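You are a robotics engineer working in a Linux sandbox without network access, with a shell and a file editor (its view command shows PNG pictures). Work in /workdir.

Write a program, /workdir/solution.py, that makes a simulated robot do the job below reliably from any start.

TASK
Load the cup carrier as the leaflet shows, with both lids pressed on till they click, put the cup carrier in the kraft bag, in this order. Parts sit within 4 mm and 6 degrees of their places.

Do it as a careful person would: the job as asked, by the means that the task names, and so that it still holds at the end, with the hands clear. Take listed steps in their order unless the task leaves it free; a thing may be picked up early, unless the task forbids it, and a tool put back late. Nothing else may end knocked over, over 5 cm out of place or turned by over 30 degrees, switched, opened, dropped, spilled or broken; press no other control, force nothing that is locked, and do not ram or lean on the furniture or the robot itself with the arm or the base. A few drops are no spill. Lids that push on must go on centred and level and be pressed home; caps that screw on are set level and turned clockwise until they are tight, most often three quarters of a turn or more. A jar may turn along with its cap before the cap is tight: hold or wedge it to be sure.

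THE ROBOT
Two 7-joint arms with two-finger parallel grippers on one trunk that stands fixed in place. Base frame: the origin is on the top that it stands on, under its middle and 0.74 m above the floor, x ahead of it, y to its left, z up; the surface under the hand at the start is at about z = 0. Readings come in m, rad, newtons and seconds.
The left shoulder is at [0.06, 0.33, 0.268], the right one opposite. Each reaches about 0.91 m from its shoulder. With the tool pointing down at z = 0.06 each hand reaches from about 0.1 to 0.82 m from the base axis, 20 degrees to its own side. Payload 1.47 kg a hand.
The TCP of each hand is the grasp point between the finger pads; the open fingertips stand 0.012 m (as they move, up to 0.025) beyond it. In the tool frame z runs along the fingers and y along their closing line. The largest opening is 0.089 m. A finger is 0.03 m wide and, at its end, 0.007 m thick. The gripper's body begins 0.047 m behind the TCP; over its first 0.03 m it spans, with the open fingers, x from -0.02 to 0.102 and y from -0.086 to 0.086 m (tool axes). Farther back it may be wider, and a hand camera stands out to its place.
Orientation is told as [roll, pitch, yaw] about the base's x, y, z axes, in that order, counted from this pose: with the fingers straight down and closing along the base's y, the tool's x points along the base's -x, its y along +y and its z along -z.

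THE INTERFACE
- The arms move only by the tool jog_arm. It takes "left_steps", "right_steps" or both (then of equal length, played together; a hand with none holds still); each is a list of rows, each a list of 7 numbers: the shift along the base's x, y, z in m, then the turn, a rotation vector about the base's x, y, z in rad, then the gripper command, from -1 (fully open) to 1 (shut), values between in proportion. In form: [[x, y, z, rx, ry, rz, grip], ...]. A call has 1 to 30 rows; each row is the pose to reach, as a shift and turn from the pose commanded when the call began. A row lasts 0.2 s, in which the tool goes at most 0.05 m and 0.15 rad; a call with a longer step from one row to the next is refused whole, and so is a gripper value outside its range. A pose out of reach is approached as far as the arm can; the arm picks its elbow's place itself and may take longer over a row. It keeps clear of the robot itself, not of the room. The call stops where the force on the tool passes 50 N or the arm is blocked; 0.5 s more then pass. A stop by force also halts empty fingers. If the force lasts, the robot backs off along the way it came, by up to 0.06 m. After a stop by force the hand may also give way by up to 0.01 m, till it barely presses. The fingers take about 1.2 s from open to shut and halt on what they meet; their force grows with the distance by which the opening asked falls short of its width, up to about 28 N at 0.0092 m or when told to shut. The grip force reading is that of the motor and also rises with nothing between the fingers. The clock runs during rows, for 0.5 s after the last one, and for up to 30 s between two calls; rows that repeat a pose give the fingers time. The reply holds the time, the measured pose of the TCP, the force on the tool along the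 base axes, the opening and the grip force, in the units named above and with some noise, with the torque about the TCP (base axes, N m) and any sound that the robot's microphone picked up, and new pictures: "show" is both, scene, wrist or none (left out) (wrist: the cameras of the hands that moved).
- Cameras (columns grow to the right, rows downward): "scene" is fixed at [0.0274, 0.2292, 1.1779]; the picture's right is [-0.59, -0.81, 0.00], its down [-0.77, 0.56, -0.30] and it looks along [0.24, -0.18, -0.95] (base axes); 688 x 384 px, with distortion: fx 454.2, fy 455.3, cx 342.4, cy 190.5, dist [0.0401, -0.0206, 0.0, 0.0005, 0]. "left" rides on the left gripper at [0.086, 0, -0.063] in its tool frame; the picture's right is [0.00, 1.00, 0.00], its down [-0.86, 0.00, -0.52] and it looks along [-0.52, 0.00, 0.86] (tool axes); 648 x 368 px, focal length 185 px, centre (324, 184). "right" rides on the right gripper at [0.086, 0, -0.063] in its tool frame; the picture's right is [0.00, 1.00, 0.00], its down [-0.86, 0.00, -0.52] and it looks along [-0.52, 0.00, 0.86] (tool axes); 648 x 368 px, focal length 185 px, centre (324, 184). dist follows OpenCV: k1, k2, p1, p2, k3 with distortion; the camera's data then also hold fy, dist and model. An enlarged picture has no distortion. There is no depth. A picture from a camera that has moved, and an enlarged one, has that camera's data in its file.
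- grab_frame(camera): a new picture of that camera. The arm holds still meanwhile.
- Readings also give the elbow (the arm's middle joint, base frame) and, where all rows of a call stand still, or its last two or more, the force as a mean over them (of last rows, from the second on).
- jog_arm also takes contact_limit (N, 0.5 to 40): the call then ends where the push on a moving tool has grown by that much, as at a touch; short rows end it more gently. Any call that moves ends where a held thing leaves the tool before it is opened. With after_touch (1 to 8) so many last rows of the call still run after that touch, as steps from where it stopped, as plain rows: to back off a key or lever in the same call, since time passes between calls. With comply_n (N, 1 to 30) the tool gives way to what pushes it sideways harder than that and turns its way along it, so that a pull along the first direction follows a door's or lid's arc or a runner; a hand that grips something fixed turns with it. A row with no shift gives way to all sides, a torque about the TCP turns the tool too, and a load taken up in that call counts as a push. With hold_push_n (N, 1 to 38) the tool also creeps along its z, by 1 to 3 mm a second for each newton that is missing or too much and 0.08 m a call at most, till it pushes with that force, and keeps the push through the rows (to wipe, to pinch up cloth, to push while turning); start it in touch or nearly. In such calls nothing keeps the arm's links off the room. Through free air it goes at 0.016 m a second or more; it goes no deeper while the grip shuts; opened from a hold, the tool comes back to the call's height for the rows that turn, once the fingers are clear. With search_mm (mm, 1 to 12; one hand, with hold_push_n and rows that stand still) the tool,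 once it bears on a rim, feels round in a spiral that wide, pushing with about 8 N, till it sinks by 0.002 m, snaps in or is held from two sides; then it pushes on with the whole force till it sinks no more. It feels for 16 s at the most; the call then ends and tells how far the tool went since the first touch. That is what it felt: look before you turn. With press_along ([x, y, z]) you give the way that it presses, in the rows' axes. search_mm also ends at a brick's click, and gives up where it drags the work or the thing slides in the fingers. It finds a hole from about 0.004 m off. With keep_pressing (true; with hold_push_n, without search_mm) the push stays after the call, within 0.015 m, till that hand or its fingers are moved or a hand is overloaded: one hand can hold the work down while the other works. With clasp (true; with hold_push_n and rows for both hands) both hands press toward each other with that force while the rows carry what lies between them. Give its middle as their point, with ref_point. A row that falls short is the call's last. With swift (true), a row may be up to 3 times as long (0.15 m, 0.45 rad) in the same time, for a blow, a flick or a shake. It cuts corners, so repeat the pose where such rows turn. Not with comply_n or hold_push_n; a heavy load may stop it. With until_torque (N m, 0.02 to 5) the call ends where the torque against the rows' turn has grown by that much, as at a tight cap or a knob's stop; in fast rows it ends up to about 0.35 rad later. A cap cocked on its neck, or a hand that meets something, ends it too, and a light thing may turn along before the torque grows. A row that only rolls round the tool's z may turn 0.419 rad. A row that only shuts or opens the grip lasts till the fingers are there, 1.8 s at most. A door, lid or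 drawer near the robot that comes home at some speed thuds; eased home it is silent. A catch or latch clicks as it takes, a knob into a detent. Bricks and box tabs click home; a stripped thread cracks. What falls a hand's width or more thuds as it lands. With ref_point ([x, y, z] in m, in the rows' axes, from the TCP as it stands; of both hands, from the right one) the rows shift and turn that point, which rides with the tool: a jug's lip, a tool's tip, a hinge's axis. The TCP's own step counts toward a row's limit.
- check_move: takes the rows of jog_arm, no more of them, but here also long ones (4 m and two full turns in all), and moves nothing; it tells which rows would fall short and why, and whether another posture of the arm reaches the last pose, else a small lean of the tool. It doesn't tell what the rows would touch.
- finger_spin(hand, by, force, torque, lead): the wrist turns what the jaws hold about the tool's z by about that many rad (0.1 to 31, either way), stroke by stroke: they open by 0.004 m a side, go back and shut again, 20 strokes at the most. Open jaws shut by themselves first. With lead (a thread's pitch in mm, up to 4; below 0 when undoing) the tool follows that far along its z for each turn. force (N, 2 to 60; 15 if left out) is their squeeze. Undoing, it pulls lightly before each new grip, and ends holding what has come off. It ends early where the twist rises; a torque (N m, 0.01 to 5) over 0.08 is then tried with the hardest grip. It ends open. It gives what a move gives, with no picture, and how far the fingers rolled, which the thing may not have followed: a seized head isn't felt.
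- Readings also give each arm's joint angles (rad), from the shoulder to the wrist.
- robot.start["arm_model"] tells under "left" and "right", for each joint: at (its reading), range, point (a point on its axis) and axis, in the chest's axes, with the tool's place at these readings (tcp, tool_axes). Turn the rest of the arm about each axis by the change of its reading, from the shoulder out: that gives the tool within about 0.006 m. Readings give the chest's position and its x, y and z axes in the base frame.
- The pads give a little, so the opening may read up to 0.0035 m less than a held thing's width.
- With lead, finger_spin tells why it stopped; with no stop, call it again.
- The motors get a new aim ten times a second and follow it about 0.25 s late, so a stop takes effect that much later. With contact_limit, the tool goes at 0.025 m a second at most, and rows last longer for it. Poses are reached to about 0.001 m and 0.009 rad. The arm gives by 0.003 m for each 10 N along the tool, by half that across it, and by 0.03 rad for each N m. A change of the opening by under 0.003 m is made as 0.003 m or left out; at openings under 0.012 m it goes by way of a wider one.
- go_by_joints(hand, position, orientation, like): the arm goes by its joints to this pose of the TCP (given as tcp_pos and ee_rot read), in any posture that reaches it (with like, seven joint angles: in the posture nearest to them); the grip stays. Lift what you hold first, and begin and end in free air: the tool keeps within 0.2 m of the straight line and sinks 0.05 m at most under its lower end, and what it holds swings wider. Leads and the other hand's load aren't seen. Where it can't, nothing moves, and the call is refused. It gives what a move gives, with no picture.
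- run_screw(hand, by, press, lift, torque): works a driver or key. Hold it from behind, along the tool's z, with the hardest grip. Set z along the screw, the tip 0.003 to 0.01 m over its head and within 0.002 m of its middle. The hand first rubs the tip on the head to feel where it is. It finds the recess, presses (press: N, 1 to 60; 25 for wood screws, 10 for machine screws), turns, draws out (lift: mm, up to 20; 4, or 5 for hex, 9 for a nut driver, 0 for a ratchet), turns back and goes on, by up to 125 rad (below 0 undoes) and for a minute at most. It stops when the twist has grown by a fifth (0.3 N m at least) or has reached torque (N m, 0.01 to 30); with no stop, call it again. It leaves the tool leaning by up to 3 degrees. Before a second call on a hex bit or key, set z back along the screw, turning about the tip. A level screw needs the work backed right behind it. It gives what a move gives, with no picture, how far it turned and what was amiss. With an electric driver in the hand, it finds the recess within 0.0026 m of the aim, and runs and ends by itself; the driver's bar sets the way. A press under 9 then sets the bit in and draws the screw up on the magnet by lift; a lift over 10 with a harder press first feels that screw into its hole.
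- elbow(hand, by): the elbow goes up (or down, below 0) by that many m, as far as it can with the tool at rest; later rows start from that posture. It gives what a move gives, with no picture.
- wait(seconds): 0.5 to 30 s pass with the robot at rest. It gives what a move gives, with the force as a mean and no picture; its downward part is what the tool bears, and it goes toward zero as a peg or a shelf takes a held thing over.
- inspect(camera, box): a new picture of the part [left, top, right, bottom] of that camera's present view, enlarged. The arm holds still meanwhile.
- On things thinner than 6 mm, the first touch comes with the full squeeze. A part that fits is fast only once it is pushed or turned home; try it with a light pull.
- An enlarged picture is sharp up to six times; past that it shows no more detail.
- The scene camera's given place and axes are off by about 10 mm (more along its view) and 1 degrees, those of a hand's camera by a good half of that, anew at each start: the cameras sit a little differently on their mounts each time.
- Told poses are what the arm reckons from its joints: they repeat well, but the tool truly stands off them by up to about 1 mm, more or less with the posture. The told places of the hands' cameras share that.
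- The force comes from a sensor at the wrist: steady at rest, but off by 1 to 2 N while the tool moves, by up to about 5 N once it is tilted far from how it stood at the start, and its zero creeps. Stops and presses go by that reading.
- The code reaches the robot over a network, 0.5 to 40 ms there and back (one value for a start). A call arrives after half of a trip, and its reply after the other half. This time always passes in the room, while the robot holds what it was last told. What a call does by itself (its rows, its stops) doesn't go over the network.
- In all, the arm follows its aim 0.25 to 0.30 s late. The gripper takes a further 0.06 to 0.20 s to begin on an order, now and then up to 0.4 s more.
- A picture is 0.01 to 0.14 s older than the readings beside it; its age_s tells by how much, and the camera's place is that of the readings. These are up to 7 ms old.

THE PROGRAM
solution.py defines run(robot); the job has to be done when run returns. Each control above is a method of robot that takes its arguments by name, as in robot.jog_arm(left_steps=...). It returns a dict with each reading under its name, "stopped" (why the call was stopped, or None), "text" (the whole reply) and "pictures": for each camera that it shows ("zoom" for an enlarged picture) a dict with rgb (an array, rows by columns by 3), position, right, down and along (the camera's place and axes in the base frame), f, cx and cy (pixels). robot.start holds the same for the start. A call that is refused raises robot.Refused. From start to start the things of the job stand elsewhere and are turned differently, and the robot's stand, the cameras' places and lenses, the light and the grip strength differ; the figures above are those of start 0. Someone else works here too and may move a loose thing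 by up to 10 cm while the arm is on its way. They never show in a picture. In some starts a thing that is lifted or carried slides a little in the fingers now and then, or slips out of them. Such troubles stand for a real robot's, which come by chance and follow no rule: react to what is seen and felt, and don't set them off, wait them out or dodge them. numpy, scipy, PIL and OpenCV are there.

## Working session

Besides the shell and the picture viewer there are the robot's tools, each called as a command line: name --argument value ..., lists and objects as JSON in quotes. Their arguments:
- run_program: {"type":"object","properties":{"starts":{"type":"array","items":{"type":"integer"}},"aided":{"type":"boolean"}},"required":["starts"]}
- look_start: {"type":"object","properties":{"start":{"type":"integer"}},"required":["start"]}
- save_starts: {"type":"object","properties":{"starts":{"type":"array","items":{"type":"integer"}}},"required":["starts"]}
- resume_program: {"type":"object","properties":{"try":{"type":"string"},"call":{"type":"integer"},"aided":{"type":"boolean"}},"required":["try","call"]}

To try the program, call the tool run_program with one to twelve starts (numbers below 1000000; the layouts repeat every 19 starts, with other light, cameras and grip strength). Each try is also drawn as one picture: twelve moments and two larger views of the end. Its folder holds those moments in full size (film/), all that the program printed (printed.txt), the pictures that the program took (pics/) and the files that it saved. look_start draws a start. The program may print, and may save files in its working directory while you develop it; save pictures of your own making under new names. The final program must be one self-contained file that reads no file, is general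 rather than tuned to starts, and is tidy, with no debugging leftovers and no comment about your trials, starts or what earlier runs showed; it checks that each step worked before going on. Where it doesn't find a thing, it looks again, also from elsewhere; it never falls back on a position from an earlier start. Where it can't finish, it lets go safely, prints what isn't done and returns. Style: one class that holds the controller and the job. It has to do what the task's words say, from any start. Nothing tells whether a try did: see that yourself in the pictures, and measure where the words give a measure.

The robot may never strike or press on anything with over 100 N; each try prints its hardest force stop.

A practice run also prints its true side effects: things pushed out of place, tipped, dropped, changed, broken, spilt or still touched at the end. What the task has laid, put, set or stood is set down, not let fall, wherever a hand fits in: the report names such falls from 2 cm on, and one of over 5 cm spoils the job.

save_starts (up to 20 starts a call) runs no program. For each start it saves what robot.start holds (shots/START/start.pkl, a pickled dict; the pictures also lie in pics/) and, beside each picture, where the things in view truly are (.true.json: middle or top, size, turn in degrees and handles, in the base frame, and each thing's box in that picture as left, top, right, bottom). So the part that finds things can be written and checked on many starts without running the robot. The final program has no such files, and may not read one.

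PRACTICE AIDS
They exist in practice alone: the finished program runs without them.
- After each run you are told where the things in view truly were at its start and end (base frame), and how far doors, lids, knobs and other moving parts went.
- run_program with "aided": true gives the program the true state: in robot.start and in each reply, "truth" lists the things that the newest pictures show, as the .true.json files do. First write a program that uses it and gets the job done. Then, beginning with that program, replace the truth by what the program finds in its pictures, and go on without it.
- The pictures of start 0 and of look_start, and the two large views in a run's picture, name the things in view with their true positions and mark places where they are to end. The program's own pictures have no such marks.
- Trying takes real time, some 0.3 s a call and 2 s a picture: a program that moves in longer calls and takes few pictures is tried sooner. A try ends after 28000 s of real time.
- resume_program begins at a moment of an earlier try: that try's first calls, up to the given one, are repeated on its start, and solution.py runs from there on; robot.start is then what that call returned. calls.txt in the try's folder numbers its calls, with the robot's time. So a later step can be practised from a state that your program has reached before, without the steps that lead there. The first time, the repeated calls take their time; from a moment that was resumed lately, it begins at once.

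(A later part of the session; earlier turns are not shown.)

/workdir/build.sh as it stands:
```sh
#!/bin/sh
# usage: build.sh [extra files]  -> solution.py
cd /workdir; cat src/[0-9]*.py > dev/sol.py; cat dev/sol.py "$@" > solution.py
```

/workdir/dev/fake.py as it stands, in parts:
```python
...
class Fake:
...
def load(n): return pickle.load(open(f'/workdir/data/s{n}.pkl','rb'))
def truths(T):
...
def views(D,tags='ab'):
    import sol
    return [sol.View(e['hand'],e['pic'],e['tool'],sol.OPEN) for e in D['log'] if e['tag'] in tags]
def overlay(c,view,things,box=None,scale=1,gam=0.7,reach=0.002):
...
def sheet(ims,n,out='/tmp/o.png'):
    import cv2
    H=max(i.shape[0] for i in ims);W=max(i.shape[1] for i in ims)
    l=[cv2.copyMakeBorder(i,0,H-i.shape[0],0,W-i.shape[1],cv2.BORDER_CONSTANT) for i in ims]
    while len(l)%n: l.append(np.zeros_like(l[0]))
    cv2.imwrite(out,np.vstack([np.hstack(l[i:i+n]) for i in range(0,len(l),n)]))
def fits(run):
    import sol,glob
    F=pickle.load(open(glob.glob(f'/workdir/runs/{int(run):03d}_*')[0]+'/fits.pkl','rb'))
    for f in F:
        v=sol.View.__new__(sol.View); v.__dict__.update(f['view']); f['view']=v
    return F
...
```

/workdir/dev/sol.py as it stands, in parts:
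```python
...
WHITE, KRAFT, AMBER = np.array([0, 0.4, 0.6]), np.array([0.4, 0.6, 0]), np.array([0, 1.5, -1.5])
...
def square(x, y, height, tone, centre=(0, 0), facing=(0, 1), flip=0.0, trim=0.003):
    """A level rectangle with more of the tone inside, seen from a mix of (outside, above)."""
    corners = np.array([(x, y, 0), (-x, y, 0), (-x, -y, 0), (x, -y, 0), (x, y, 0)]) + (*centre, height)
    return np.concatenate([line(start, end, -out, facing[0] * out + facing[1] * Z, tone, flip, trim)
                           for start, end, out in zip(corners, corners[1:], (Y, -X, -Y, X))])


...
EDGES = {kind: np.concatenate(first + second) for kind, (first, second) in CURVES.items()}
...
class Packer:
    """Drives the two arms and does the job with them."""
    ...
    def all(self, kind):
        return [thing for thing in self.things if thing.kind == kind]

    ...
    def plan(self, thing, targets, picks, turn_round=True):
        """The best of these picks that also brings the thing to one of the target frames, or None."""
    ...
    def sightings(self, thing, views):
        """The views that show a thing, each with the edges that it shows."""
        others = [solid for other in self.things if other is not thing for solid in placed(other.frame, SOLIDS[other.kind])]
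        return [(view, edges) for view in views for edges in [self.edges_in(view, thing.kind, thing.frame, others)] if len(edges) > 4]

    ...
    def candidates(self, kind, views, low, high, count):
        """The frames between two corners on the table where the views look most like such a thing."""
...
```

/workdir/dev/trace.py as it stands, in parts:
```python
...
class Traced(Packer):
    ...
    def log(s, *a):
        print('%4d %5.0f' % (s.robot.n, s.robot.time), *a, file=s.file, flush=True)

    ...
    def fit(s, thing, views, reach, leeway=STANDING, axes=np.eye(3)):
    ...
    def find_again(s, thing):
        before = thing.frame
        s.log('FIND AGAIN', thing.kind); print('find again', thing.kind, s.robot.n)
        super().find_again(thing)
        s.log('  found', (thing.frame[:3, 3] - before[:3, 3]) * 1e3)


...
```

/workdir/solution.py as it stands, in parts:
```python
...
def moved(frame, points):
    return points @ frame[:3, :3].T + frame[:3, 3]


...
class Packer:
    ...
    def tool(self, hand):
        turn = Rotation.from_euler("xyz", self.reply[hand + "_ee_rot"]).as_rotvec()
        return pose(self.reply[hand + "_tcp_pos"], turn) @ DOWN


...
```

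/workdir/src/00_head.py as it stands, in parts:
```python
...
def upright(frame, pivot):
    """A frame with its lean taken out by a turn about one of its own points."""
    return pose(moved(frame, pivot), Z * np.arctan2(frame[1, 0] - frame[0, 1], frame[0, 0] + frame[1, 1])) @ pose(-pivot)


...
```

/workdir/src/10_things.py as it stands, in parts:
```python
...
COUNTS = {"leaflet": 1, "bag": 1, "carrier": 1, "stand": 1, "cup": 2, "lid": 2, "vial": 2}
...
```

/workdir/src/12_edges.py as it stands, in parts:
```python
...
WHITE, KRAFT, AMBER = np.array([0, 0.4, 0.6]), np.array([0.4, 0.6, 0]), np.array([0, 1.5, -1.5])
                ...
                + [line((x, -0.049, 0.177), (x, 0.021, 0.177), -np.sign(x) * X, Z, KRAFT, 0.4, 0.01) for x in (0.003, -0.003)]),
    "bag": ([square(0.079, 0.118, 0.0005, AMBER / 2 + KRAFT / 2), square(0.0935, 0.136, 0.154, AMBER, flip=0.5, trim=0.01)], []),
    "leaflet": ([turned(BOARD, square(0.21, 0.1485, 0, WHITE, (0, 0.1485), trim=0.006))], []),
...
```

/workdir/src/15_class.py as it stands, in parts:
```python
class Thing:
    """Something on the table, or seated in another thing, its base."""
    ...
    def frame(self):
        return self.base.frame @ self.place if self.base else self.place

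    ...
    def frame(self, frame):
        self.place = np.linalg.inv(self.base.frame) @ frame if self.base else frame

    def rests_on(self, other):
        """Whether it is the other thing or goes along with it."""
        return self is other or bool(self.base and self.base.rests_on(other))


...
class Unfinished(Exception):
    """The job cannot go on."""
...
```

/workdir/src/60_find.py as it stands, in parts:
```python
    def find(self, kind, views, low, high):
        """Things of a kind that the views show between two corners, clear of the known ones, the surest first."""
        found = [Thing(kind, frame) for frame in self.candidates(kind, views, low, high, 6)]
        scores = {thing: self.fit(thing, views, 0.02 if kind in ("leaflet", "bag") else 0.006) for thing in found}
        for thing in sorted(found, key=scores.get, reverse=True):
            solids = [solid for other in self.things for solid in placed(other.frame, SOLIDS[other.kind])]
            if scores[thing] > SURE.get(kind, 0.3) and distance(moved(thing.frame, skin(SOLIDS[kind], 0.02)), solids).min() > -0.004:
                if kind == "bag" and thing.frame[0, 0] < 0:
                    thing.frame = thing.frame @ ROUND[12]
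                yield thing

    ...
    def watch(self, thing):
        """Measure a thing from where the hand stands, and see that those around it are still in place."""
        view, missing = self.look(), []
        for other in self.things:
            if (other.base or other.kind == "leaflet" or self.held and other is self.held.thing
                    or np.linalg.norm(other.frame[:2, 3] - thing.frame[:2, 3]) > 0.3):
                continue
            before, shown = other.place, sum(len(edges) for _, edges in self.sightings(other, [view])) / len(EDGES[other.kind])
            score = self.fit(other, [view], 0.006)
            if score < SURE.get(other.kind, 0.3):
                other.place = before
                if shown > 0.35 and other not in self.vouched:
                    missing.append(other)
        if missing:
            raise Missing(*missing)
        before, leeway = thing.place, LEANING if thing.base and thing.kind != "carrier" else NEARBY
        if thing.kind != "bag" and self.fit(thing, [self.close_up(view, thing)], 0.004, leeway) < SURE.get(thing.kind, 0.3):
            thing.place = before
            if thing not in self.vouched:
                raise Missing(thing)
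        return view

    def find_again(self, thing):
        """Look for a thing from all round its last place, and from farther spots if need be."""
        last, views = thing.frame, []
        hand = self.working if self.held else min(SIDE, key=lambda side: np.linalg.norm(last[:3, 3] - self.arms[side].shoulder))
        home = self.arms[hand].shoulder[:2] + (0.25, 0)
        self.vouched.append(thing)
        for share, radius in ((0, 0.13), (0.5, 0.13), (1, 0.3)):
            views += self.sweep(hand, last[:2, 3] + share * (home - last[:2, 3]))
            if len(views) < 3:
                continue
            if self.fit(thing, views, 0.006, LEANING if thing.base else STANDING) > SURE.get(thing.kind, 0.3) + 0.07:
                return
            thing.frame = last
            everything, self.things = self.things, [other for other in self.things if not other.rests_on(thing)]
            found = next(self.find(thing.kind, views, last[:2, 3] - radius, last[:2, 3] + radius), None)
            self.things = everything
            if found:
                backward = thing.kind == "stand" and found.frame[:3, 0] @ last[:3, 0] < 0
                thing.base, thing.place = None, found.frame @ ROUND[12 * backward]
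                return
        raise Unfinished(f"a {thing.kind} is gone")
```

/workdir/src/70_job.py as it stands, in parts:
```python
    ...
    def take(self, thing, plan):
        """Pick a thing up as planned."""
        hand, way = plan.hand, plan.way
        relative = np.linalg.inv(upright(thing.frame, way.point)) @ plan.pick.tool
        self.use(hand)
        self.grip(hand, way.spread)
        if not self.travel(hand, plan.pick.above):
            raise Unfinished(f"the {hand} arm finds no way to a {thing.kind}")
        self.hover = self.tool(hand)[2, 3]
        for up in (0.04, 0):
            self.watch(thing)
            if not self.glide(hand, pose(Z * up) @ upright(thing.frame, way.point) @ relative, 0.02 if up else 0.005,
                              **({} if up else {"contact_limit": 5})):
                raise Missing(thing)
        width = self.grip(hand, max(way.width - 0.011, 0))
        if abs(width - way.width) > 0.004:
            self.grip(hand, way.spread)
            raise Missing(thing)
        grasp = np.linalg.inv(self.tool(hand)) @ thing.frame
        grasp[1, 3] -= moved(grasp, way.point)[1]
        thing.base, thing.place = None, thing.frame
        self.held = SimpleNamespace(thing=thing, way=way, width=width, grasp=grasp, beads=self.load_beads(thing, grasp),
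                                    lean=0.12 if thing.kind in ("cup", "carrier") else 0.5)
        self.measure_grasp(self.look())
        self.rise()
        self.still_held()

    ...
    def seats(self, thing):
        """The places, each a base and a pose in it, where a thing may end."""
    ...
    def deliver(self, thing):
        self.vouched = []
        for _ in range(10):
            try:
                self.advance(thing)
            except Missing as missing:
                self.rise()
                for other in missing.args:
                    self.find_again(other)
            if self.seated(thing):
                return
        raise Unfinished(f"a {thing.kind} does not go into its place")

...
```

View /tmp/o.png

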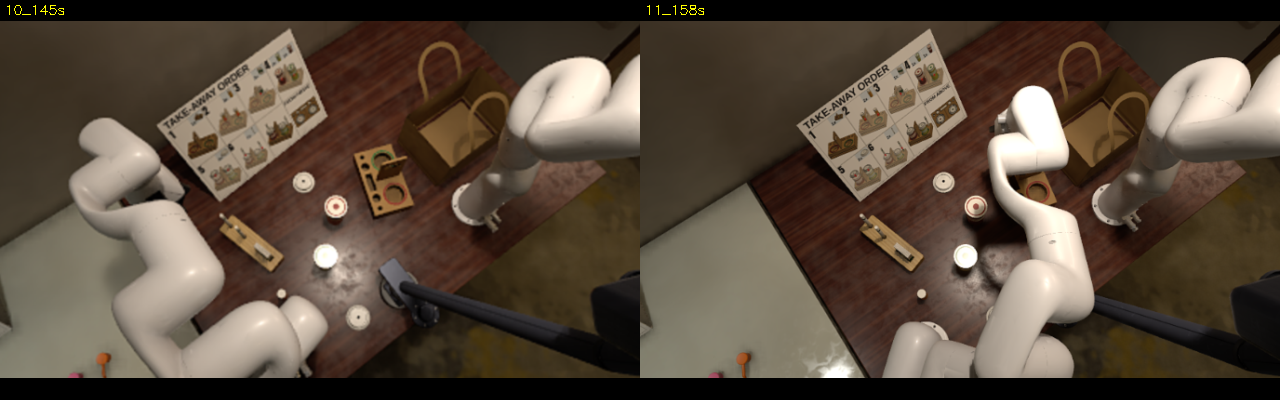

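```bash
cd /workdir && python3 - <<'E'
p='/workdir/src/70_job.py'; s=open(p).read()
s=s.replace('''        relative = np.linalg.inv(upright(thing.frame, way.point)) @ plan.pick.tool
''','''        thing.frame = thing.frame @ np.linalg.inv(upright(thing.frame, way.point)) @ plan.pick.tool @ np.linalg.inv(way.tool)
''').replace("upright(thing.frame, way.point) @ relative","upright(thing.frame, way.point) @ way.tool")
open(p,'w').write(s)
E
./build.sh dev/trace.py
```

```text
(no output)
```

run_program --starts '[0]' --aided true

```text
start 0: the program ran to its end; ended at 209 s after 175 calls; force stops 0; side effects: syrup vial is still touched; picture: runs/014_start0/film.png
truly, at the start (base frame, m): cup carrier middle [0.266, -0.155, 0.089], turned -19.0 degrees; black tea cup middle [0.265, 0.016, 0.058], turned -67.0 degrees; syrup vial middle [0.437, 0.349, 0.035], turned 159.0 degrees; green tea cup middle [0.176, 0.116, 0.058], turned 2.0 degrees; syrup vial middle [0.171, 0.26, 0.035], turned -115.0 degrees; paper-wrapped straw middle [0.409, 0.272, 0.08], turned -74.0 degrees; paper-wrapped straw middle [0.361, 0.258, 0.08], turned -74.0 degrees; napkin bundle middle [0.289, 0.238, 0.05], turned -164.0 degrees; sip lid middle [0.406, 0.027, 0.01], turned -129.0 degrees; sip lid middle [0.007, 0.131, 0.01], turned -161.0 degrees; kraft bag middle [0.259, -0.41, 0.075]
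truly, at the end (base frame, m): cup carrier middle [0.266, -0.155, 0.089], turned -20.0 degrees; black tea cup middle [0.265, 0.016, 0.058], turned -67.0 degrees; syrup vial middle [0.325, -0.137, 0.047], turned 124.0 degrees; green tea cup middle [0.176, 0.116, 0.058], turned 2.0 degrees; syrup vial middle [0.267, 0.357, 0.224], turned 167.0 degrees; paper-wrapped straw middle [0.409, 0.272, 0.08], turned -74.0 degrees; paper-wrapped straw middle [0.361, 0.258, 0.08], turned -74.0 degrees; napkin bundle middle [0.289, 0.238, 0.05], turned -164.0 degrees; sip lid middle [0.406, 0.027, 0.01], turned -129.0 degrees; sip lid middle [0.007, 0.131, 0.01], turned -161.0 degrees; kraft bag middle [0.259, -0.41, 0.075]; straw stand middle [0.337, 0.251, 0.02], turned -164.0 degrees
find again bag 145
Not finished: a bag is gone
```

```bash
cd /workdir && tail -n +2 runs/014_start0/trace.txt | cut -c1-200
```

```text
  96   114 TAKE vial left tilt 17 margins 1.00 0.95 [436.8 349.6   0. ]
 101   131    fit#3 zoom vial q 0.79 n 71 d [0.1 0.2 0. ] [ 0. -0. -0.] err [-0.2  0.9  0. ] tilt 0.0/0
 105   134    fit#6 zoom vial q 0.74 n 73 d [0.1 0.2 0.1] [ 0. -0. -0.] err [-0.1  0.6  0.1] tilt 0.0/0
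 110   139    fit#7 HELD vial q 0.67 n 57 d [ 0.  -0.1 -0.3] [ 0.  -0.2  0. ] err [0.  0.1 0.3] tilt 0.2/0
 111   142 PUT vial carrier width 0.0220
 115   146    fit#12 zoom carrier q 0.88 n 214 d [ 0.   0.1 -0. ] [ 0.   0.  -0.1] err [ 1.4  1.1 -0.5] tilt 0.0/0
 116   146    fit#13 HELD vial q 0.54 n 56 d [-0.2 -0.  -0.6] [ 0. -0. -0.] err [0.5 0.1 1.2] tilt 0.5/1
 120   149    fit#17 zoom carrier q 0.87 n 140 d [ 0.1 -0.  -0.1] [ 0.  -0.  -0.1] err [ 1.3  0.9 -0.6] tilt 0.0/0
 121   149    fit#18 HELD vial q 0.73 n 57 d [ 0.3 -0.1 -0.3] [ 0. -0. -0.] err [1.3 0.2 1.4] tilt 0.1/0
 122   152    jog_arm stopped in row 11 (left hand): the force on the tool changed by as much as was asked; the commanded pose now l [] [ 324.6 -136.2   91.7] [0.1, -0.1, 0.7] 0.022
 127   156    fit#23 zoom vial q 0.81 n 43 d [-0.3  0.4  0.2] [-0. -0. -0.] err [0.3 0.6 0.1] tilt 0.0/0
 127   156   done [48.6 36.3 12.2]
 127   156 TAKE vial left tilt 26 margins 0.97 0.95 [171.7 260.8   0. ]
 132   164    fit#26 zoom vial q 0.78 n 71 d [-0.   0.1  0. ] [-0. -0. -0.] err [-0.1  0.5  0. ] tilt 0.0/0
 136   167    fit#29 zoom vial q 0.64 n 75 d [-0. -0.  0.] [-0.  0.  0.] err [-0.   0.4  0.1] tilt 0.0/0
 141   172    fit#30 HELD vial q 0.61 n 59 d [ 0.  -0.1 -0.6] [ 0.  -0.3 -0. ] err [0.3 0.1 0.6] tilt 0.2/0
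 142   174 PUT vial carrier width 0.0220
 145   179    fit#31 wide bag q 0.07 n 64 d [ 2.1 -0.3  0. ] [-0.  -0.   0.5] err [-1.  1. -0.] tilt 0.0/None
 145   179 FIND AGAIN bag
```

```bash
cd /workdir && cat > /tmp/x.py <<'E'
import sys; sys.path.insert(0,'dev')
from fake import *; from sol import *
import sol
EDGES['bag']=np.concatenate([EDGES['bag'],square(0.09,0.13,0,AMBER,facing=(1,0),trim=0.01)])
ims=[]
for n,idx in ((0,(0,3,7)),(5,(1,6,8)),(13,(2,9,11))):
    c=Packer(Fake(n)); D=load(n); V=views(D); c.things=truths(D['truth']); c.mounts=pickle.load(open(f'data/m{n}.pkl','rb'))
    b=c.all('bag')[0]
    V.sort(key=lambda v:-sum(len(e) for _,e in c.sightings(b,[v])))
    for i in (0,4,8): ims.append(overlay(c,V[i],[b],reach=0.004))
sheet(ims,3)
E
python3 /tmp/x.py
```

```text
(no output)
```

View /tmp/o.png

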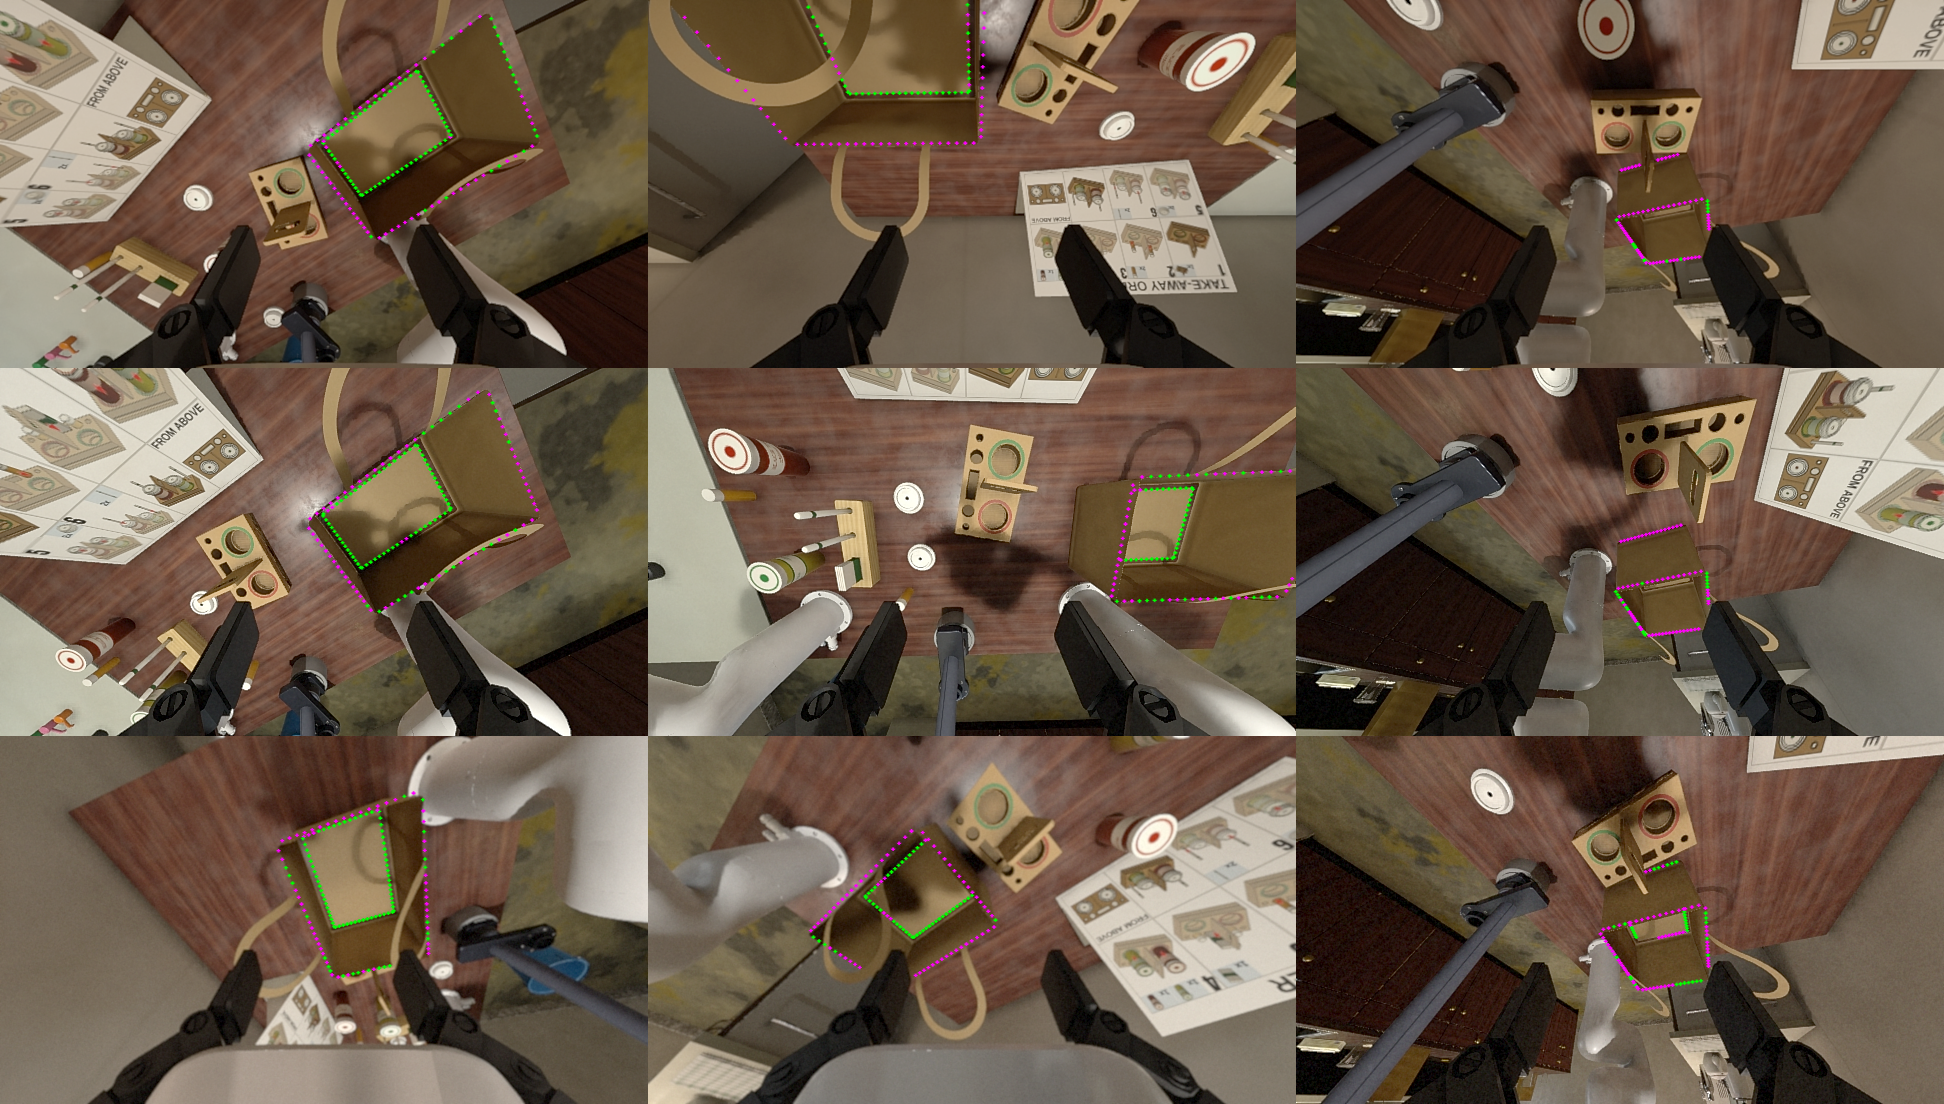

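```bash
cd /workdir && python3 - <<'E'
p='/workdir/src/12_edges.py'; s=open(p).read()
s=s.replace('''([square(0.079, 0.118, 0.0005, AMBER / 2 + KRAFT / 2), square(0.0935, 0.136, 0.154, AMBER, flip=0.5, trim=0.01)], [])''','''([square(0.079, 0.118, 0.0005, AMBER / 2 + KRAFT / 2)], [])''')
open(p,'w').write(s)
p='/workdir/src/60_find.py'; s=open(p).read()
s=s.replace("SURE.get(kind, 0.3)","SURE").replace("SURE.get(other.kind, 0.3)","SURE").replace("SURE.get(thing.kind, 0.3)","SURE")
s=s.replace('''SURE + 0.07:
                return
''','''SURE + 0.07:
                return True
''').replace('''ROUND[12 * backward]
                return
        raise Unfinished(f"a {thing.kind} is gone")''','''ROUND[12 * backward]
                return True
        return False''')
open(p,'w').write(s)
p='/workdir/src/70_job.py'; s=open(p).read()
s=s.replace('''                    self.find_again(other)
''','''                    needed = other is thing or any(base.rests_on(other) for base, _ in self.seats(thing))
                    if not self.find_again(other) and needed:
                        raise Unfinished(f"a {other.kind} is gone")
''')
open(p,'w').write(s)
p='/workdir/dev/trace.py'; s=open(p).read()
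s=s.replace('''        super().find_again(thing)
        s.log('  found', (thing.frame[:3, 3] - before[:3, 3]) * 1e3)''','''        r = super().find_again(thing)
        s.log('  found', r, (thing.frame[:3, 3] - before[:3, 3]) * 1e3); return r''')
open(p,'w').write(s)
E
sed -i 's/^SURE = .*/SURE = 0.3/' src/10_things.py; ./build.sh dev/trace.py
cat > dev/d1.py <<'E'
import sys,time; sys.path.insert(0,'dev')
from fake import *; from sol import *
cv2.setNumThreads(1)
for n in map(int,sys.argv[1:]):
    c=Packer(Fake(n)); D=load(n); V=views(D); T=truths(D['truth']); c.mounts=pickle.load(open(f'data/m{n}.pkl','rb')); o=[]
    for k,cnt in COUNTS.items():
        F=c.candidates(k,V,np.array([-0.15,-0.75]),np.array([0.8 if k=='leaflet' else 0.62,0.85]),6); good=[];bad=[0]
        for f in F:
            th=Thing(k,f); q=c.fit(th,V,0.02 if k in('leaflet','bag') else 0.006)
            e=min(np.linalg.norm(th.frame[:2,3]-u.frame[:2,3]) for u in T if u.kind==k)
            (good if e<0.012 else bad).append(q)
        o.append('%s %s/%.2f'%(k[:3],','.join('%.2f'%g for g in good),max(bad)))
    print(n,' | '.join(o),flush=True)
E
dev/par.sh dev/d1.py
```

```text
0 lea 0.63/0.24 | bag 0.72/0.41 | car 0.70/0.31 | sta 0.75/0.14 | cup 0.69,0.62/0.11 | lid 0.58,0.47/0.14 | via 0.65,0.66/0.16
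1 lea 0.47/0.21 | bag 0.51/0.54 | car 0.52/0.23 | sta 0.54/0.21 | cup 0.63,0.51/0.11 | lid 0.43,0.49/0.17 | via 0.58,0.59/0.15
2 lea 0.51/0.28 | bag 0.66/0.11 | car 0.65/0.35 | sta 0.71/0.21 | cup 0.69,0.67/0.11 | lid 0.56,0.44/0.15 | via 0.67,0.65/0.17
3 lea 0.47/0.41 | bag 0.67/0.09 | car 0.65/0.32 | sta 0.75/0.13 | cup 0.58,0.64/0.09 | lid 0.56,0.51/0.14 | via 0.72,0.70/0.13
4 lea 0.47/0.13 | bag 0.67/0.17 | car 0.66/0.10 | sta 0.62/0.21 | cup 0.70,0.70/0.11 | lid 0.61,0.56/0.15 | via 0.77,0.72/0.16
5 lea 0.58/0.20 | bag 0.77/0.37 | car 0.67/0.31 | sta 0.66/0.15 | cup 0.59,0.56/0.12 | lid 0.53,0.54/0.13 | via 0.63,0.57/0.16
6 lea 0.54/0.30 | bag 0.63/0.49 | car 0.65/0.15 | sta 0.63/0.23 | cup 0.63,0.58/0.11 | lid 0.48,0.42/0.13 | via 0.58,0.58/0.15
7 lea 0.61/0.23 | bag 0.73/0.21 | car 0.68/0.17 | sta 0.72/0.23 | cup 0.72,0.72/0.13 | lid 0.60,0.61/0.15 | via 0.74,0.72/0.18
8 lea 0.62/0.22 | bag 0.79/0.43 | car 0.73/0.12 | sta 0.65/0.39 | cup 0.63,0.72/0.14 | lid 0.57,0.54/0.16 | via 0.73,0.76/0.19
9 lea 0.62/0.20 | bag 0.76/0.43 | car 0.74/0.33 | sta 0.64/0.33 | cup 0.70,0.62/0.13 | lid 0.52,0.38/0.17 | via 0.75,0.75/0.18
10 lea 0.60/0.26 | bag 0.74/0.42 | car 0.65/0.30 | sta 0.64/0.35 | cup 0.69,0.66/0.15 | lid 0.52,0.54/0.17 | via 0.61,0.59/0.19
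11 lea 0.56/0.18 | bag 0.73/0.19 | car 0.67/0.18 | sta 0.73/0.15 | cup 0.71,0.61/0.11 | lid 0.57,0.59/0.15 | via 0.62,0.67/0.15
12 lea 0.61/0.23 | bag 0.73/0.51 | car 0.70/0.16 | sta 0.77/0.24 | cup 0.75,0.51/0.14 | lid 0.56,0.53/0.17 | via 0.70,0.72/0.20
13 lea 0.58/0.18 | bag 0.61/0.20 | car 0.56/0.25 | sta 0.74/0.28 | cup 0.66,0.64/0.11 | lid 0.61,0.45/0.16 | via 0.72,0.69/0.16
14 lea 0.47/0.22 | bag 0.72/0.45 | car 0.50/0.24 | sta 0.64/0.22 | cup 0.59,0.54/0.14 | lid 0.50,0.52/0.12 | via 0.69,0.60/0.16
15 lea 0.55/0.20 | bag 0.68/0.19 | car 0.65/0.32 | sta 0.65/0.16 | cup 0.67,0.67/0.11 | lid 0.54,0.55/0.14 | via 0.67,0.66/0.15
16 lea 0.66/0.17 | bag 0.67/0.11 | car 0.69/0.32 | sta 0.74/0.18 | cup 0.70,0.74/0.12 | lid 0.63,0.53/0.15 | via 0.49,0.71/0.17
17 lea 0.58/0.23 | bag 0.73/0.52 | car 0.69/0.28 | sta 0.72/0.25 | cup 0.73,0.71/0.11 | lid 0.58,0.61/0.14 | via 0.78,0.63/0.17
18 lea 0.53/0.21 | bag 0.65/0.53 | car 0.68/0.34 | sta 0.70/0.24 | cup 0.70,0.63/0.11 | lid 0.59,0.51/0.15 | via 0.65,0.69/0.16
```

run_program --starts '[0]' --aided true

```text
start 0: the program ran to its end; ended at 354 s after 322 calls; force stops 0; side effects: none; picture: runs/015_start0/film.png
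truly, at the start (base frame, m): cup carrier middle [0.266, -0.155, 0.089], turned -19.0 degrees; black tea cup middle [0.265, 0.016, 0.058], turned -67.0 degrees; syrup vial middle [0.437, 0.349, 0.035], turned 159.0 degrees; green tea cup middle [0.176, 0.116, 0.058], turned 2.0 degrees; syrup vial middle [0.171, 0.26, 0.035], turned -115.0 degrees; paper-wrapped straw middle [0.409, 0.272, 0.08], turned -74.0 degrees; paper-wrapped straw middle [0.361, 0.258, 0.08], turned -74.0 degrees; napkin bundle middle [0.289, 0.238, 0.05], turned -164.0 degrees; sip lid middle [0.406, 0.027, 0.01], turned -129.0 degrees; sip lid middle [0.007, 0.131, 0.01], turned -161.0 degrees; kraft bag middle [0.259, -0.41, 0.075]
truly, at the end (base frame, m): cup carrier middle [0.268, -0.158, 0.089], turned -19.0 degrees; black tea cup middle [0.214, -0.157, 0.069], turned -117.0 degrees; syrup vial middle [0.326, -0.139, 0.047], turned 124.0 degrees; green tea cup middle [0.312, -0.192, 0.069], turned 88.0 degrees; syrup vial middle [0.235, -0.107, 0.047], turned 60.0 degrees; paper-wrapped straw middle [0.409, 0.272, 0.08], turned -74.0 degrees; paper-wrapped straw middle [0.361, 0.258, 0.08], turned -74.0 degrees; napkin bundle middle [0.281, -0.122, 0.057], turned -20.0 degrees; sip lid middle [0.312, -0.192, 0.132], turned -118.0 degrees; sip lid middle [0.007, 0.131, 0.01], turned -161.0 degrees; kraft bag middle [0.259, -0.41, 0.075]
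Not finished: the right arm finds no way to a lid
```

```bash
cd /workdir && tail -n +14 runs/015_start0/trace.txt | cut -c1-220 | sed 's/the force on the tool changed.*now l/../'
```

```text
 127   158 TAKE vial left tilt 26 margins 0.97 0.95 [172. 261.  -0.]
 132   165    fit#26 zoom vial q 0.78 n 71 d [-0.1 -0.1  0. ] [-0. -0.  0.] err [-0.   0.3  0. ] tilt 0.0/0
 136   168    fit#29 zoom vial q 0.66 n 75 d [-0.  -0.1  0. ] [-0. -0.  0.] err [-0.1  0.6  0.1] tilt 0.0/0
 141   173    fit#30 HELD vial q 0.59 n 59 d [ 0.2  0.1 -0.6] [-0.  -0.2  0. ] err [0.2 0.4 0.5] tilt 0.2/0
 142   176 PUT vial carrier width 0.0220
 146   180    fit#34 zoom carrier q 0.76 n 207 d [-0.1  0.2  0. ] [-0.  -0.  -0.2] err [ 0.6  0.9 -0.6] tilt 0.0/0
 147   180    fit#35 HELD vial q 0.48 n 59 d [ 0.8 -0.1 -0.2] [ 0.   0.1 -0. ] err [0.3 0.6 0.9] tilt 0.3/0
 151   184    fit#38 zoom carrier q 0.82 n 173 d [-0.1  0.1 -0.1] [ 0.  -0.  -0.1] err [ 0.7  0.9 -0.6] tilt 0.0/0
 152   184    fit#39 HELD vial q 0.65 n 59 d [ 0.3  0.1 -0.7] [-0.  -0.3  0. ] err [-0.2  0.5  1.3] tilt 0.4/0
 153   187    jog_arm stopped in row 11 (left hand): .. [] [ 233.1 -105.8   93.9] [0.0, 0.3, 0.9] 0.022
 158   191    fit#42 zoom vial q 0.67 n 43 d [1.3 0.3 0.2] [-0.  0.  0.] err [0.1 0.3 0.1] tilt 0.0/0
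 158   191   done [-47.9  36.7  12.2]
 158   191 TAKE napkin left tilt 34 margins 0.55 0.37 [288.9 238.9   4.8]
 163   197    fit#43 zoom napkin q 0.79 n 41 d [-0.   0.4 -0.3] [ 0.   0.  -0.1] err [-0.2  1.1 -0.5] tilt 0.4/0
 167   200    fit#45 zoom napkin q 0.81 n 41 d [-0.8  0.4  0.2] [0. 0. 0.] err [-0.3  1.4 -0.4] tilt 0.4/0
 172   205    fit#46 HELD napkin q 0.47 n 20 d [-0.4 -0.  -0.3] [-0. -0.  0.] err [-0.6  1.5  0.1] tilt 0.5/0
 173   208 PUT napkin carrier width 0.0468
 178   214    fit#48 zoom carrier q 0.85 n 224 d [ 0.1  0.1 -0. ] [-0.  0. -0.] err [ 0.   1.5 -0.6] tilt 0.0/0
 179   214    fit#49 HELD napkin q 0.48 n 44 d [0.9 0.  0.1] [-0.   0.5  0. ] err [-0.1 -1.2 -0.2] tilt 0.3/0
 183   216    fit#51 zoom carrier q 0.87 n 133 d [ 0.   0.  -0.2] [-0.  0. -0.] err [ 0.4  1.6 -0.9] tilt 0.0/0
 184   216    fit#52 HELD napkin q 0.46 n 44 d [ 0.1 -0.  -0.3] [-0.   0.1  0. ] err [-0.  -1.  -0.1] tilt 0.3/0
 185   220    jog_arm stopped in row 11 (left hand): .. [] [ 280.4 -116.4  115.8] [0.4, 0.1, 1.3] 0.0468
 190   224    fit#54 zoom napkin q 0.77 n 41 d [ 0.5  1.  -0.4] [-0.1 -0.  -0.1] err [-0.5  0.5 -0.7] tilt 0.1/0
 190   224   done [ 0.2 37.  11.6]
 190   224 TAKE cup left tilt 0 margins 1.00 1.00 [265.7  16.2   0. ]
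 195   231    fit#61 zoom cup q 0.94 n 175 d [ 0.2 -0.   0. ] [-0.  0. -0.] err [ 0.6  0.4 -0.5] tilt 0.0/0
 199   234    fit#67 zoom cup q 0.82 n 195 d [ 0. -0.  0.] [-0.  0. -0.] err [ 0.5  0.6 -0.4] tilt 0.0/0
 204   239    fit#68 HELD cup q 0.77 n 187 d [ 0.3  0.3 -0. ] [ 0.   0.1 -0. ] err [ 0.1  0.6 -0.4] tilt 0.1/0
 205   242 PUT cup carrier width 0.0589
 209   245    fit#73 zoom carrier q 0.77 n 125 d [ 0.  -0.6 -0. ] [-0.   0.  -0.2] err [-0.3  0.6 -0.9] tilt 0.0/0
 210   245    fit#74 HELD cup q 0.81 n 187 d [ 0.5 -0.2  0. ] [ 0.  -0.1  0. ] err [0.4 0.8 0. ] tilt 0.6/1
 214   248    fit#77 zoom carrier q 0.71 n 95 d [-0.3 -0.5  0. ] [-0.   0.  -0.4] err [ 0.   1.1 -0.9] tilt 0.0/0
 215   248    fit#78 HELD cup q 0.81 n 187 d [-0.1  0.3 -0.6] [ 0. -0. -0.] err [-0.1  1.1  0. ] tilt 0.2/0
 216   251    jog_arm stopped in row 11 (left hand): .. [] [ 213.5 -155.6  128.6] [0.1, 0.2, -1.8] 0.0589
 221   255    fit#83 zoom cup q 0.93 n 173 d [ 0.1 -0.5  0.5] [ 0.   0.1 -0. ] err [0.1 0.8 0.7] tilt 0.1/0
 221   255   done [-51.4 -17.4  12.5]
 221   255 TAKE cup left tilt 0 margins 1.00 0.88 [176.4 115.7  -0. ]
 226   260    fit#88 zoom cup q 0.89 n 177 d [0.  0.1 0. ] [-0.   0.  -0.2] err [ 0.2 -0.2 -0.5] tilt 0.0/0
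 230   264    fit#92 zoom cup q 0.86 n 195 d [ 0. -0.  0.] [-0. -0.  0.] err [ 0.1 -0.3 -0.4] tilt 0.0/0
 235   268    fit#93 HELD cup q 0.82 n 187 d [ 0.1  0.3 -0.2] [ 0.   0.2 -0. ] err [ 0.1 -0.4 -0.3] tilt 0.2/0
 236   271 PUT cup carrier width 0.0592
 240   275    fit#97 zoom carrier q 0.88 n 127 d [-0.3 -0.5 -0. ] [-0.  -0.   0.2] err [ 0.4  0.2 -0.9] tilt 0.0/0
 241   275    fit#98 HELD cup q 0.77 n 187 d [ 0.2 -0.5 -0.1] [-0. -0.  0.] err [0.2 0.8 0.1] tilt 0.0/0
 245   278    fit#101 zoom carrier q 0.85 n 94 d [-0.  -0.2 -0. ] [-0.  -0.  -0.1] err [ 0.2  0.7 -0.9] tilt 0.0/0
 246   278    fit#102 HELD cup q 0.85 n 187 d [-0.  -0.1  0.3] [-0.   0.1  0. ] err [0.2 0.3 0.8] tilt 0.1/0
 247   281    jog_arm stopped in row 11 (left hand): .. [] [ 310.5 -189.4  129.6] [0.3, -0.2, -1.9] 0.0592
 252   285    fit#106 zoom cup q 0.93 n 173 d [-0.4 -0.7  0.6] [ 0.  -0.2  0. ] err [0.3 0.2 0.6] tilt 0.2/0
 252   285   done [ 51.5 -18.2  12.6]
 252   285 TAKE lid left tilt 0 margins 1.00 0.75 [406.1  27.9   0. ]
 257   290    fit#110 zoom lid q 0.72 n 123 d [ 0.6 -0.5 -0. ] [ 0. -0. -0.] err [ 0.2  0.8 -0. ] tilt 0.0/0
 261   294    fit#112 zoom lid q 0.67 n 125 d [ 0.1 -0.1  0. ] [ 0. -0.  0.] err [-0.   0.6 -0. ] tilt 0.0/0
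 266   299    fit#113 HELD lid q 0.68 n 109 d [ 0.   0.1 -0.5] [ 0.   0.4 -0. ] err [0.1 0.7 0.5] tilt 0.4/0
 267   301 PUT lid cup width 0.0527
 271   304    fit#115 zoom cup q 0.92 n 156 d [ 0.3 -0.   0.1] [-0.1 -0.  -0. ] err [0.2 0.3 0.8] tilt 0.2/0
 272   304    fit#116 HELD lid q 0.50 n 109 d [ 0.2 -0.   0. ] [0.  0.2 0. ] err [0.3 0.  0.6] tilt 1.0/1
 276   306    fit#118 zoom cup q 0.83 n 97 d [ 0.2 -0.2  0.2] [-0.   0.1 -0. ] err [0.2 0.4 0.9] tilt 0.2/0
 277   306    fit#119 HELD lid q 0.56 n 109 d [-0.3 -0.1 -0.2] [0.  0.2 0. ] err [0.2 0.4 1. ] tilt 0.4/0
 278   309    jog_arm stopped in row 7 (left hand): ..i [] [ 312.8 -190.8  158.8] [0.1, -0.3, 0.5] 0.0527
 279   310    jog_arm None [] [ 314.8 -193.4  156.5] [-1.7, 3.6, 21.8] 0.0527
 280   312    jog_arm None [] [ 315.4 -194.2  156.7] [-1.9, 5.0, 27.5] 0.0527
 281   314    jog_arm None [] [ 315.7 -195.   156.6] [-2.1, 6.6, 33.7] 0.0527
 286   318    fit#122 zoom lid q 0.54 n 125 d [ 1.6 -1.8  0.6] [0.  0.1 0. ] err [-0.9  1.1 -2. ] tilt 0.1/7
 286   318   done [ -4.8   1.1 110.6]
 286   318 TAKE lid left tilt 0 margins 0.78 0.75 [ 315.2 -193.9  123. ]
 291   322    fit#125 zoom lid q 0.57 n 125 d [0.2 0.1 0.6] [ 0.1  0.1 -0. ] err [-0.7  0.8 -1.4] tilt 0.1/7
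 295   324    fit#128 zoom lid q 0.49 n 125 d [ 0.5 -0.3  0.5] [0.1 0.1 0. ] err [-0.4  0.6 -1. ] tilt 0.1/7
 300   329    fit#129 HELD lid q 0.53 n 109 d [ 0.5  0.  -0.5] [-0.  -0.3 -0. ] err [ 1.   0.3 -0.5] tilt 0.4/7
 301   331 PUT lid cup width 0.0524
 305   333    fit#131 zoom cup q 0.92 n 163 d [ 0.9  0.  -0.1] [ 0. -0. -0.] err [1.1 0.3 0.8] tilt 0.2/0
 306   333    fit#132 HELD lid q 0.43 n 109 d [ 0.1  0.  -0.2] [-0.  -0.2 -0. ] err [ 0.3  0.4 -0.4] tilt 0.9/8
 310   335    fit#134 zoom cup q 0.85 n 100 d [ 0.1 -0.2  0.2] [-0.  0.  0.] err [1.  0.5 1. ] tilt 0.2/0
 311   335    fit#135 HELD lid q 0.47 n 109 d [ 0.2 -0.1 -0.3] [-0.  -0.3  0. ] err [ 0.1 -0.1  0.3] tilt 0.3/6
 312   338    jog_arm stopped in row 7 (left hand): ..i [] [ 311.4 -191.6  161. ] [0.1, -0.3, 0.0] 0.0524
 313   339    jog_arm None ['heard: snap'] [ 312.7 -193.6  154.4] [-2.4, 4.2, 20.7] 0.0524
 318   343    fit#138 zoom lid q 0.66 n 125 d [-0.3 -0.3  0.2] [ 0.  -0.1  0. ] err [-0.1  0.1  0.7] tilt 0.3/0
 318   343   done [  0.1   0.1 110.2]
 318   343 TAKE lid right tilt 0 margins 0.77 0.75 [  6.6 131.3   0. ]
```

```bash
cd /workdir && sed -n 272,280p runs/015_start0/calls.txt && cat > dev/lidexp.py <<'E'
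import sys; sys.path.insert(0,'dev')
from fake import *; from sol import *
F=fits(15); cup=F[118]['after']; lid=F[119]['after']; tool=F[119]['view'].tool
shift=moved(cup,Z*0.115)-lid[:3,3]; print(shift,tool)
off=[float(x)*1e-3 for x in sys.argv[1:3]]; mode=sys.argv[3]
open('solution.py','w').write(f'''
import numpy as np
np.set_printoptions(precision=1,suppress=True,linewidth=200)
def run(robot):
    g=1-2*0.041/0.089; h='left'
    p0=np.array(robot.start['left_tcp_pos'])+{shift.tolist()}; off=np.array({(tool[:3,:2]@off).tolist()})*[1,1,0]
    def step(d,n=1,hold=0,**kw):
        r=robot.jog_arm(left_steps=[[*(np.array(d)*min(k+1,n)/n).tolist(),0,0,0,g] for k in range(n+hold)],**kw)
        p=np.array(r['left_tcp_pos']); f=np.array(r['left_contact_force'])
        print((p-p0)*1e3,f,r['left_ft_torque'],'snap' in r['text'],r['stopped'] or '')
        return p,f,'snap' in r['text']
    p,f,s=step(p0+off+[0,0,0.003]-robot.start['left_tcp_pos'],3,1)
    p,f0,s=step(p0+off+[0,0,0.001]-p,1,1); f=f0
    for k in range(14):
        d=np.array([0,0,-0.0012])
        if '{mode}'=='c': d[:2]=(p0+off-p)[:2]+0.0002*(f-f0)[:2]
        if '{mode}'=='f': d[:2]=0.0004*(f-f0)[:2]
        p,f,s=step(d)
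        if s or f[2]>30: break
    print([(t['name'],t['centre'],t['tilt']) for t in robot.grab_frame(camera='left')['truth'] if 'lid' in t['name'] or 'green' in t['name']])
''')
E
python3 dev/lidexp.py 0 0 c
```

```text
272 303.9 s inspect
273 305.3 s jog_arm
274 306.3 s wait
275 306.3 s grab_frame
276 306.4 s inspect
277 306.4 s inspect
278 308.7 s jog_arm
279 310.4 s jog_arm
280 312.2 s jog_arm
[-0.002  0.001 -0.03 ] [[ 0.833 -0.553 -0.011  0.312]
 [-0.554 -0.833 -0.007 -0.19 ]
 [-0.005  0.012 -1.     0.188]
 [ 0.     0.     0.     1.   ]]
```

resume_program --try "015_start0" --call 274 --aided true

```text
start 0: the program ran to its end; ended at 319 s after 17 calls; force stops 0; side effects: sip lid is still touched; picture: runs/016_start0/film.png
truly, at the start (base frame, m): cup carrier middle [0.266, -0.155, 0.089], turned -19.0 degrees; black tea cup middle [0.265, 0.016, 0.058], turned -67.0 degrees; syrup vial middle [0.437, 0.349, 0.035], turned 159.0 degrees; green tea cup middle [0.176, 0.116, 0.058], turned 2.0 degrees; syrup vial middle [0.171, 0.26, 0.035], turned -115.0 degrees; paper-wrapped straw middle [0.409, 0.272, 0.08], turned -74.0 degrees; paper-wrapped straw middle [0.361, 0.258, 0.08], turned -74.0 degrees; napkin bundle middle [0.289, 0.238, 0.05], turned -164.0 degrees; sip lid middle [0.406, 0.027, 0.01], turned -129.0 degrees; sip lid middle [0.007, 0.131, 0.01], turned -161.0 degrees; kraft bag middle [0.259, -0.41, 0.075]
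truly, at the end (base frame, m): cup carrier middle [0.267, -0.156, 0.088], turned -19.0 degrees; black tea cup middle [0.213, -0.156, 0.069], turned -117.0 degrees; syrup vial middle [0.325, -0.137, 0.047], turned 125.0 degrees; green tea cup middle [0.31, -0.19, 0.069], turned 88.0 degrees; syrup vial middle [0.234, -0.105, 0.047], turned 60.0 degrees; paper-wrapped straw middle [0.409, 0.272, 0.08], turned -74.0 degrees; paper-wrapped straw middle [0.361, 0.258, 0.08], turned -74.0 degrees; napkin bundle middle [0.28, -0.12, 0.057], turned -20.0 degrees; sip lid middle [0.31, -0.191, 0.133], turned -118.0 degrees; sip lid middle [0.007, 0.131, 0.01], turned -161.0 degrees; kraft bag middle [0.259, -0.41, 0.075]; leaflet middle [0.616, 0.06, 0.133], turned -85.0 degrees
[0.2 0.2 3.2] [ 0.1 -0.5  0.3] [0.07, 0.02, 0.02] False 
[0.3 0.3 0.9] [ 0.1 -0.4  0.3] [0.05, 0.01, 0.02] False 
[ 0.3  0.3 -0.2] [-0.1 -0.1  0.5] [0.01, -0.01, 0.03] False 
[-0.5 -0.6 -1.1] [ 0.3 -0.3  0.3] [0.04, 0.04, 0.02] False 
[ 0.1  0.2 -2.4] [-0.2 -0.5  0.4] [0.06, -0.03, 0.01] False 
[ 0.   0.4 -3.5] [ 0.2 -0.2  0.6] [0.0, 0.01, 0.02] False 
[-0.1 -0.7 -3.8] [0.4 0.1 2.2] [0.05, -0.05, 0.02] False 
[ 0.2 -0.6 -3.8] [-0.1 -0.1  3.3] [0.03, -0.01, 0.02] False 
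[ 0.1 -0.4 -3.9] [ 0.2 -0.2  6. ] [0.05, 0.0, 0.02] False 
[ 0.1 -0.5 -4. ] [-0.1  0.2  7.2] [0.09, 0.0, 0.01] False 
[-0.1 -0.4 -4. ] [0.3 0.  8.5] [0.1, -0.03, 0.01] False 
[-0.1  0.1 -3.9] [-0.3 -1.   9.3] [0.03, 0.01, 0.03] False 
[-0.1 -0.1 -4. ] [-0.1 -0.2 10.7] [0.03, 0.07, 0.01] False 
[ 0.  -0.3 -4. ] [-0.8  0.1 12.3] [0.09, 0.02, 0.01] False 
[-0.1 -0.2 -4. ] [-0.2  0.1 13.6] [0.08, 0.02, 0.01] False 
[ 0.1 -0.7 -4.1] [-0.6  0.7 16.5] [0.14, 0.02, 0.02] False 
[('green tea cup', [0.31, -0.19, 0.069], 0), ('sip lid', [0.31, -0.191, 0.133], 0), ('sip lid', [0.007, 0.131, 0.01], 0)]
```

```bash
cd /workdir && cat > solution.py <<'E'
import numpy as np
np.set_printoptions(precision=1,suppress=True,linewidth=200)
def run(robot):
    g=1-2*0.041/0.089
    p0=np.array(robot.start['left_tcp_pos']); r0=np.array(robot.start['left_ee_rot']); cmd=p0.copy()
    def e(r): return np.r_[(np.array(r['left_tcp_pos'])-cmd)*1e3,(np.array(r['left_ee_rot'])-r0)*1e3]
    def step(d,n=1,hold=0,**kw):
        d=np.array(d)*1e-3; cmd[:]+=d
        r=robot.jog_arm(left_steps=[[*(d*min(k+1,n)/n).tolist(),0,0,0,g] for k in range(n+hold)],**kw)
        a=e(r); b=e(robot.wait(seconds=0.5)); c=e(robot.wait(seconds=1.5))
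        print(d*1e3,n,hold,list(kw),a,b[:3],c)
    step([0,0,0]); step([0,0,80],4); step([0,0,-80],4); step([0,0,80],4); step([0,0,-80],16); step([0,0,-10],2); step([1,0,0]);step([1,0,0]);step([-1,0,0]);step([-1,0,0])
    step([0,1,0]);step([0,-1,0]);step([0,0,-10],2,contact_limit=4);step([0,0,20],4,contact_limit=4);step([0,0,-20],4,contact_limit=4);step([0,0,20],4,3);step([0,0,-20],20)
E
```

```text
(no output)
```

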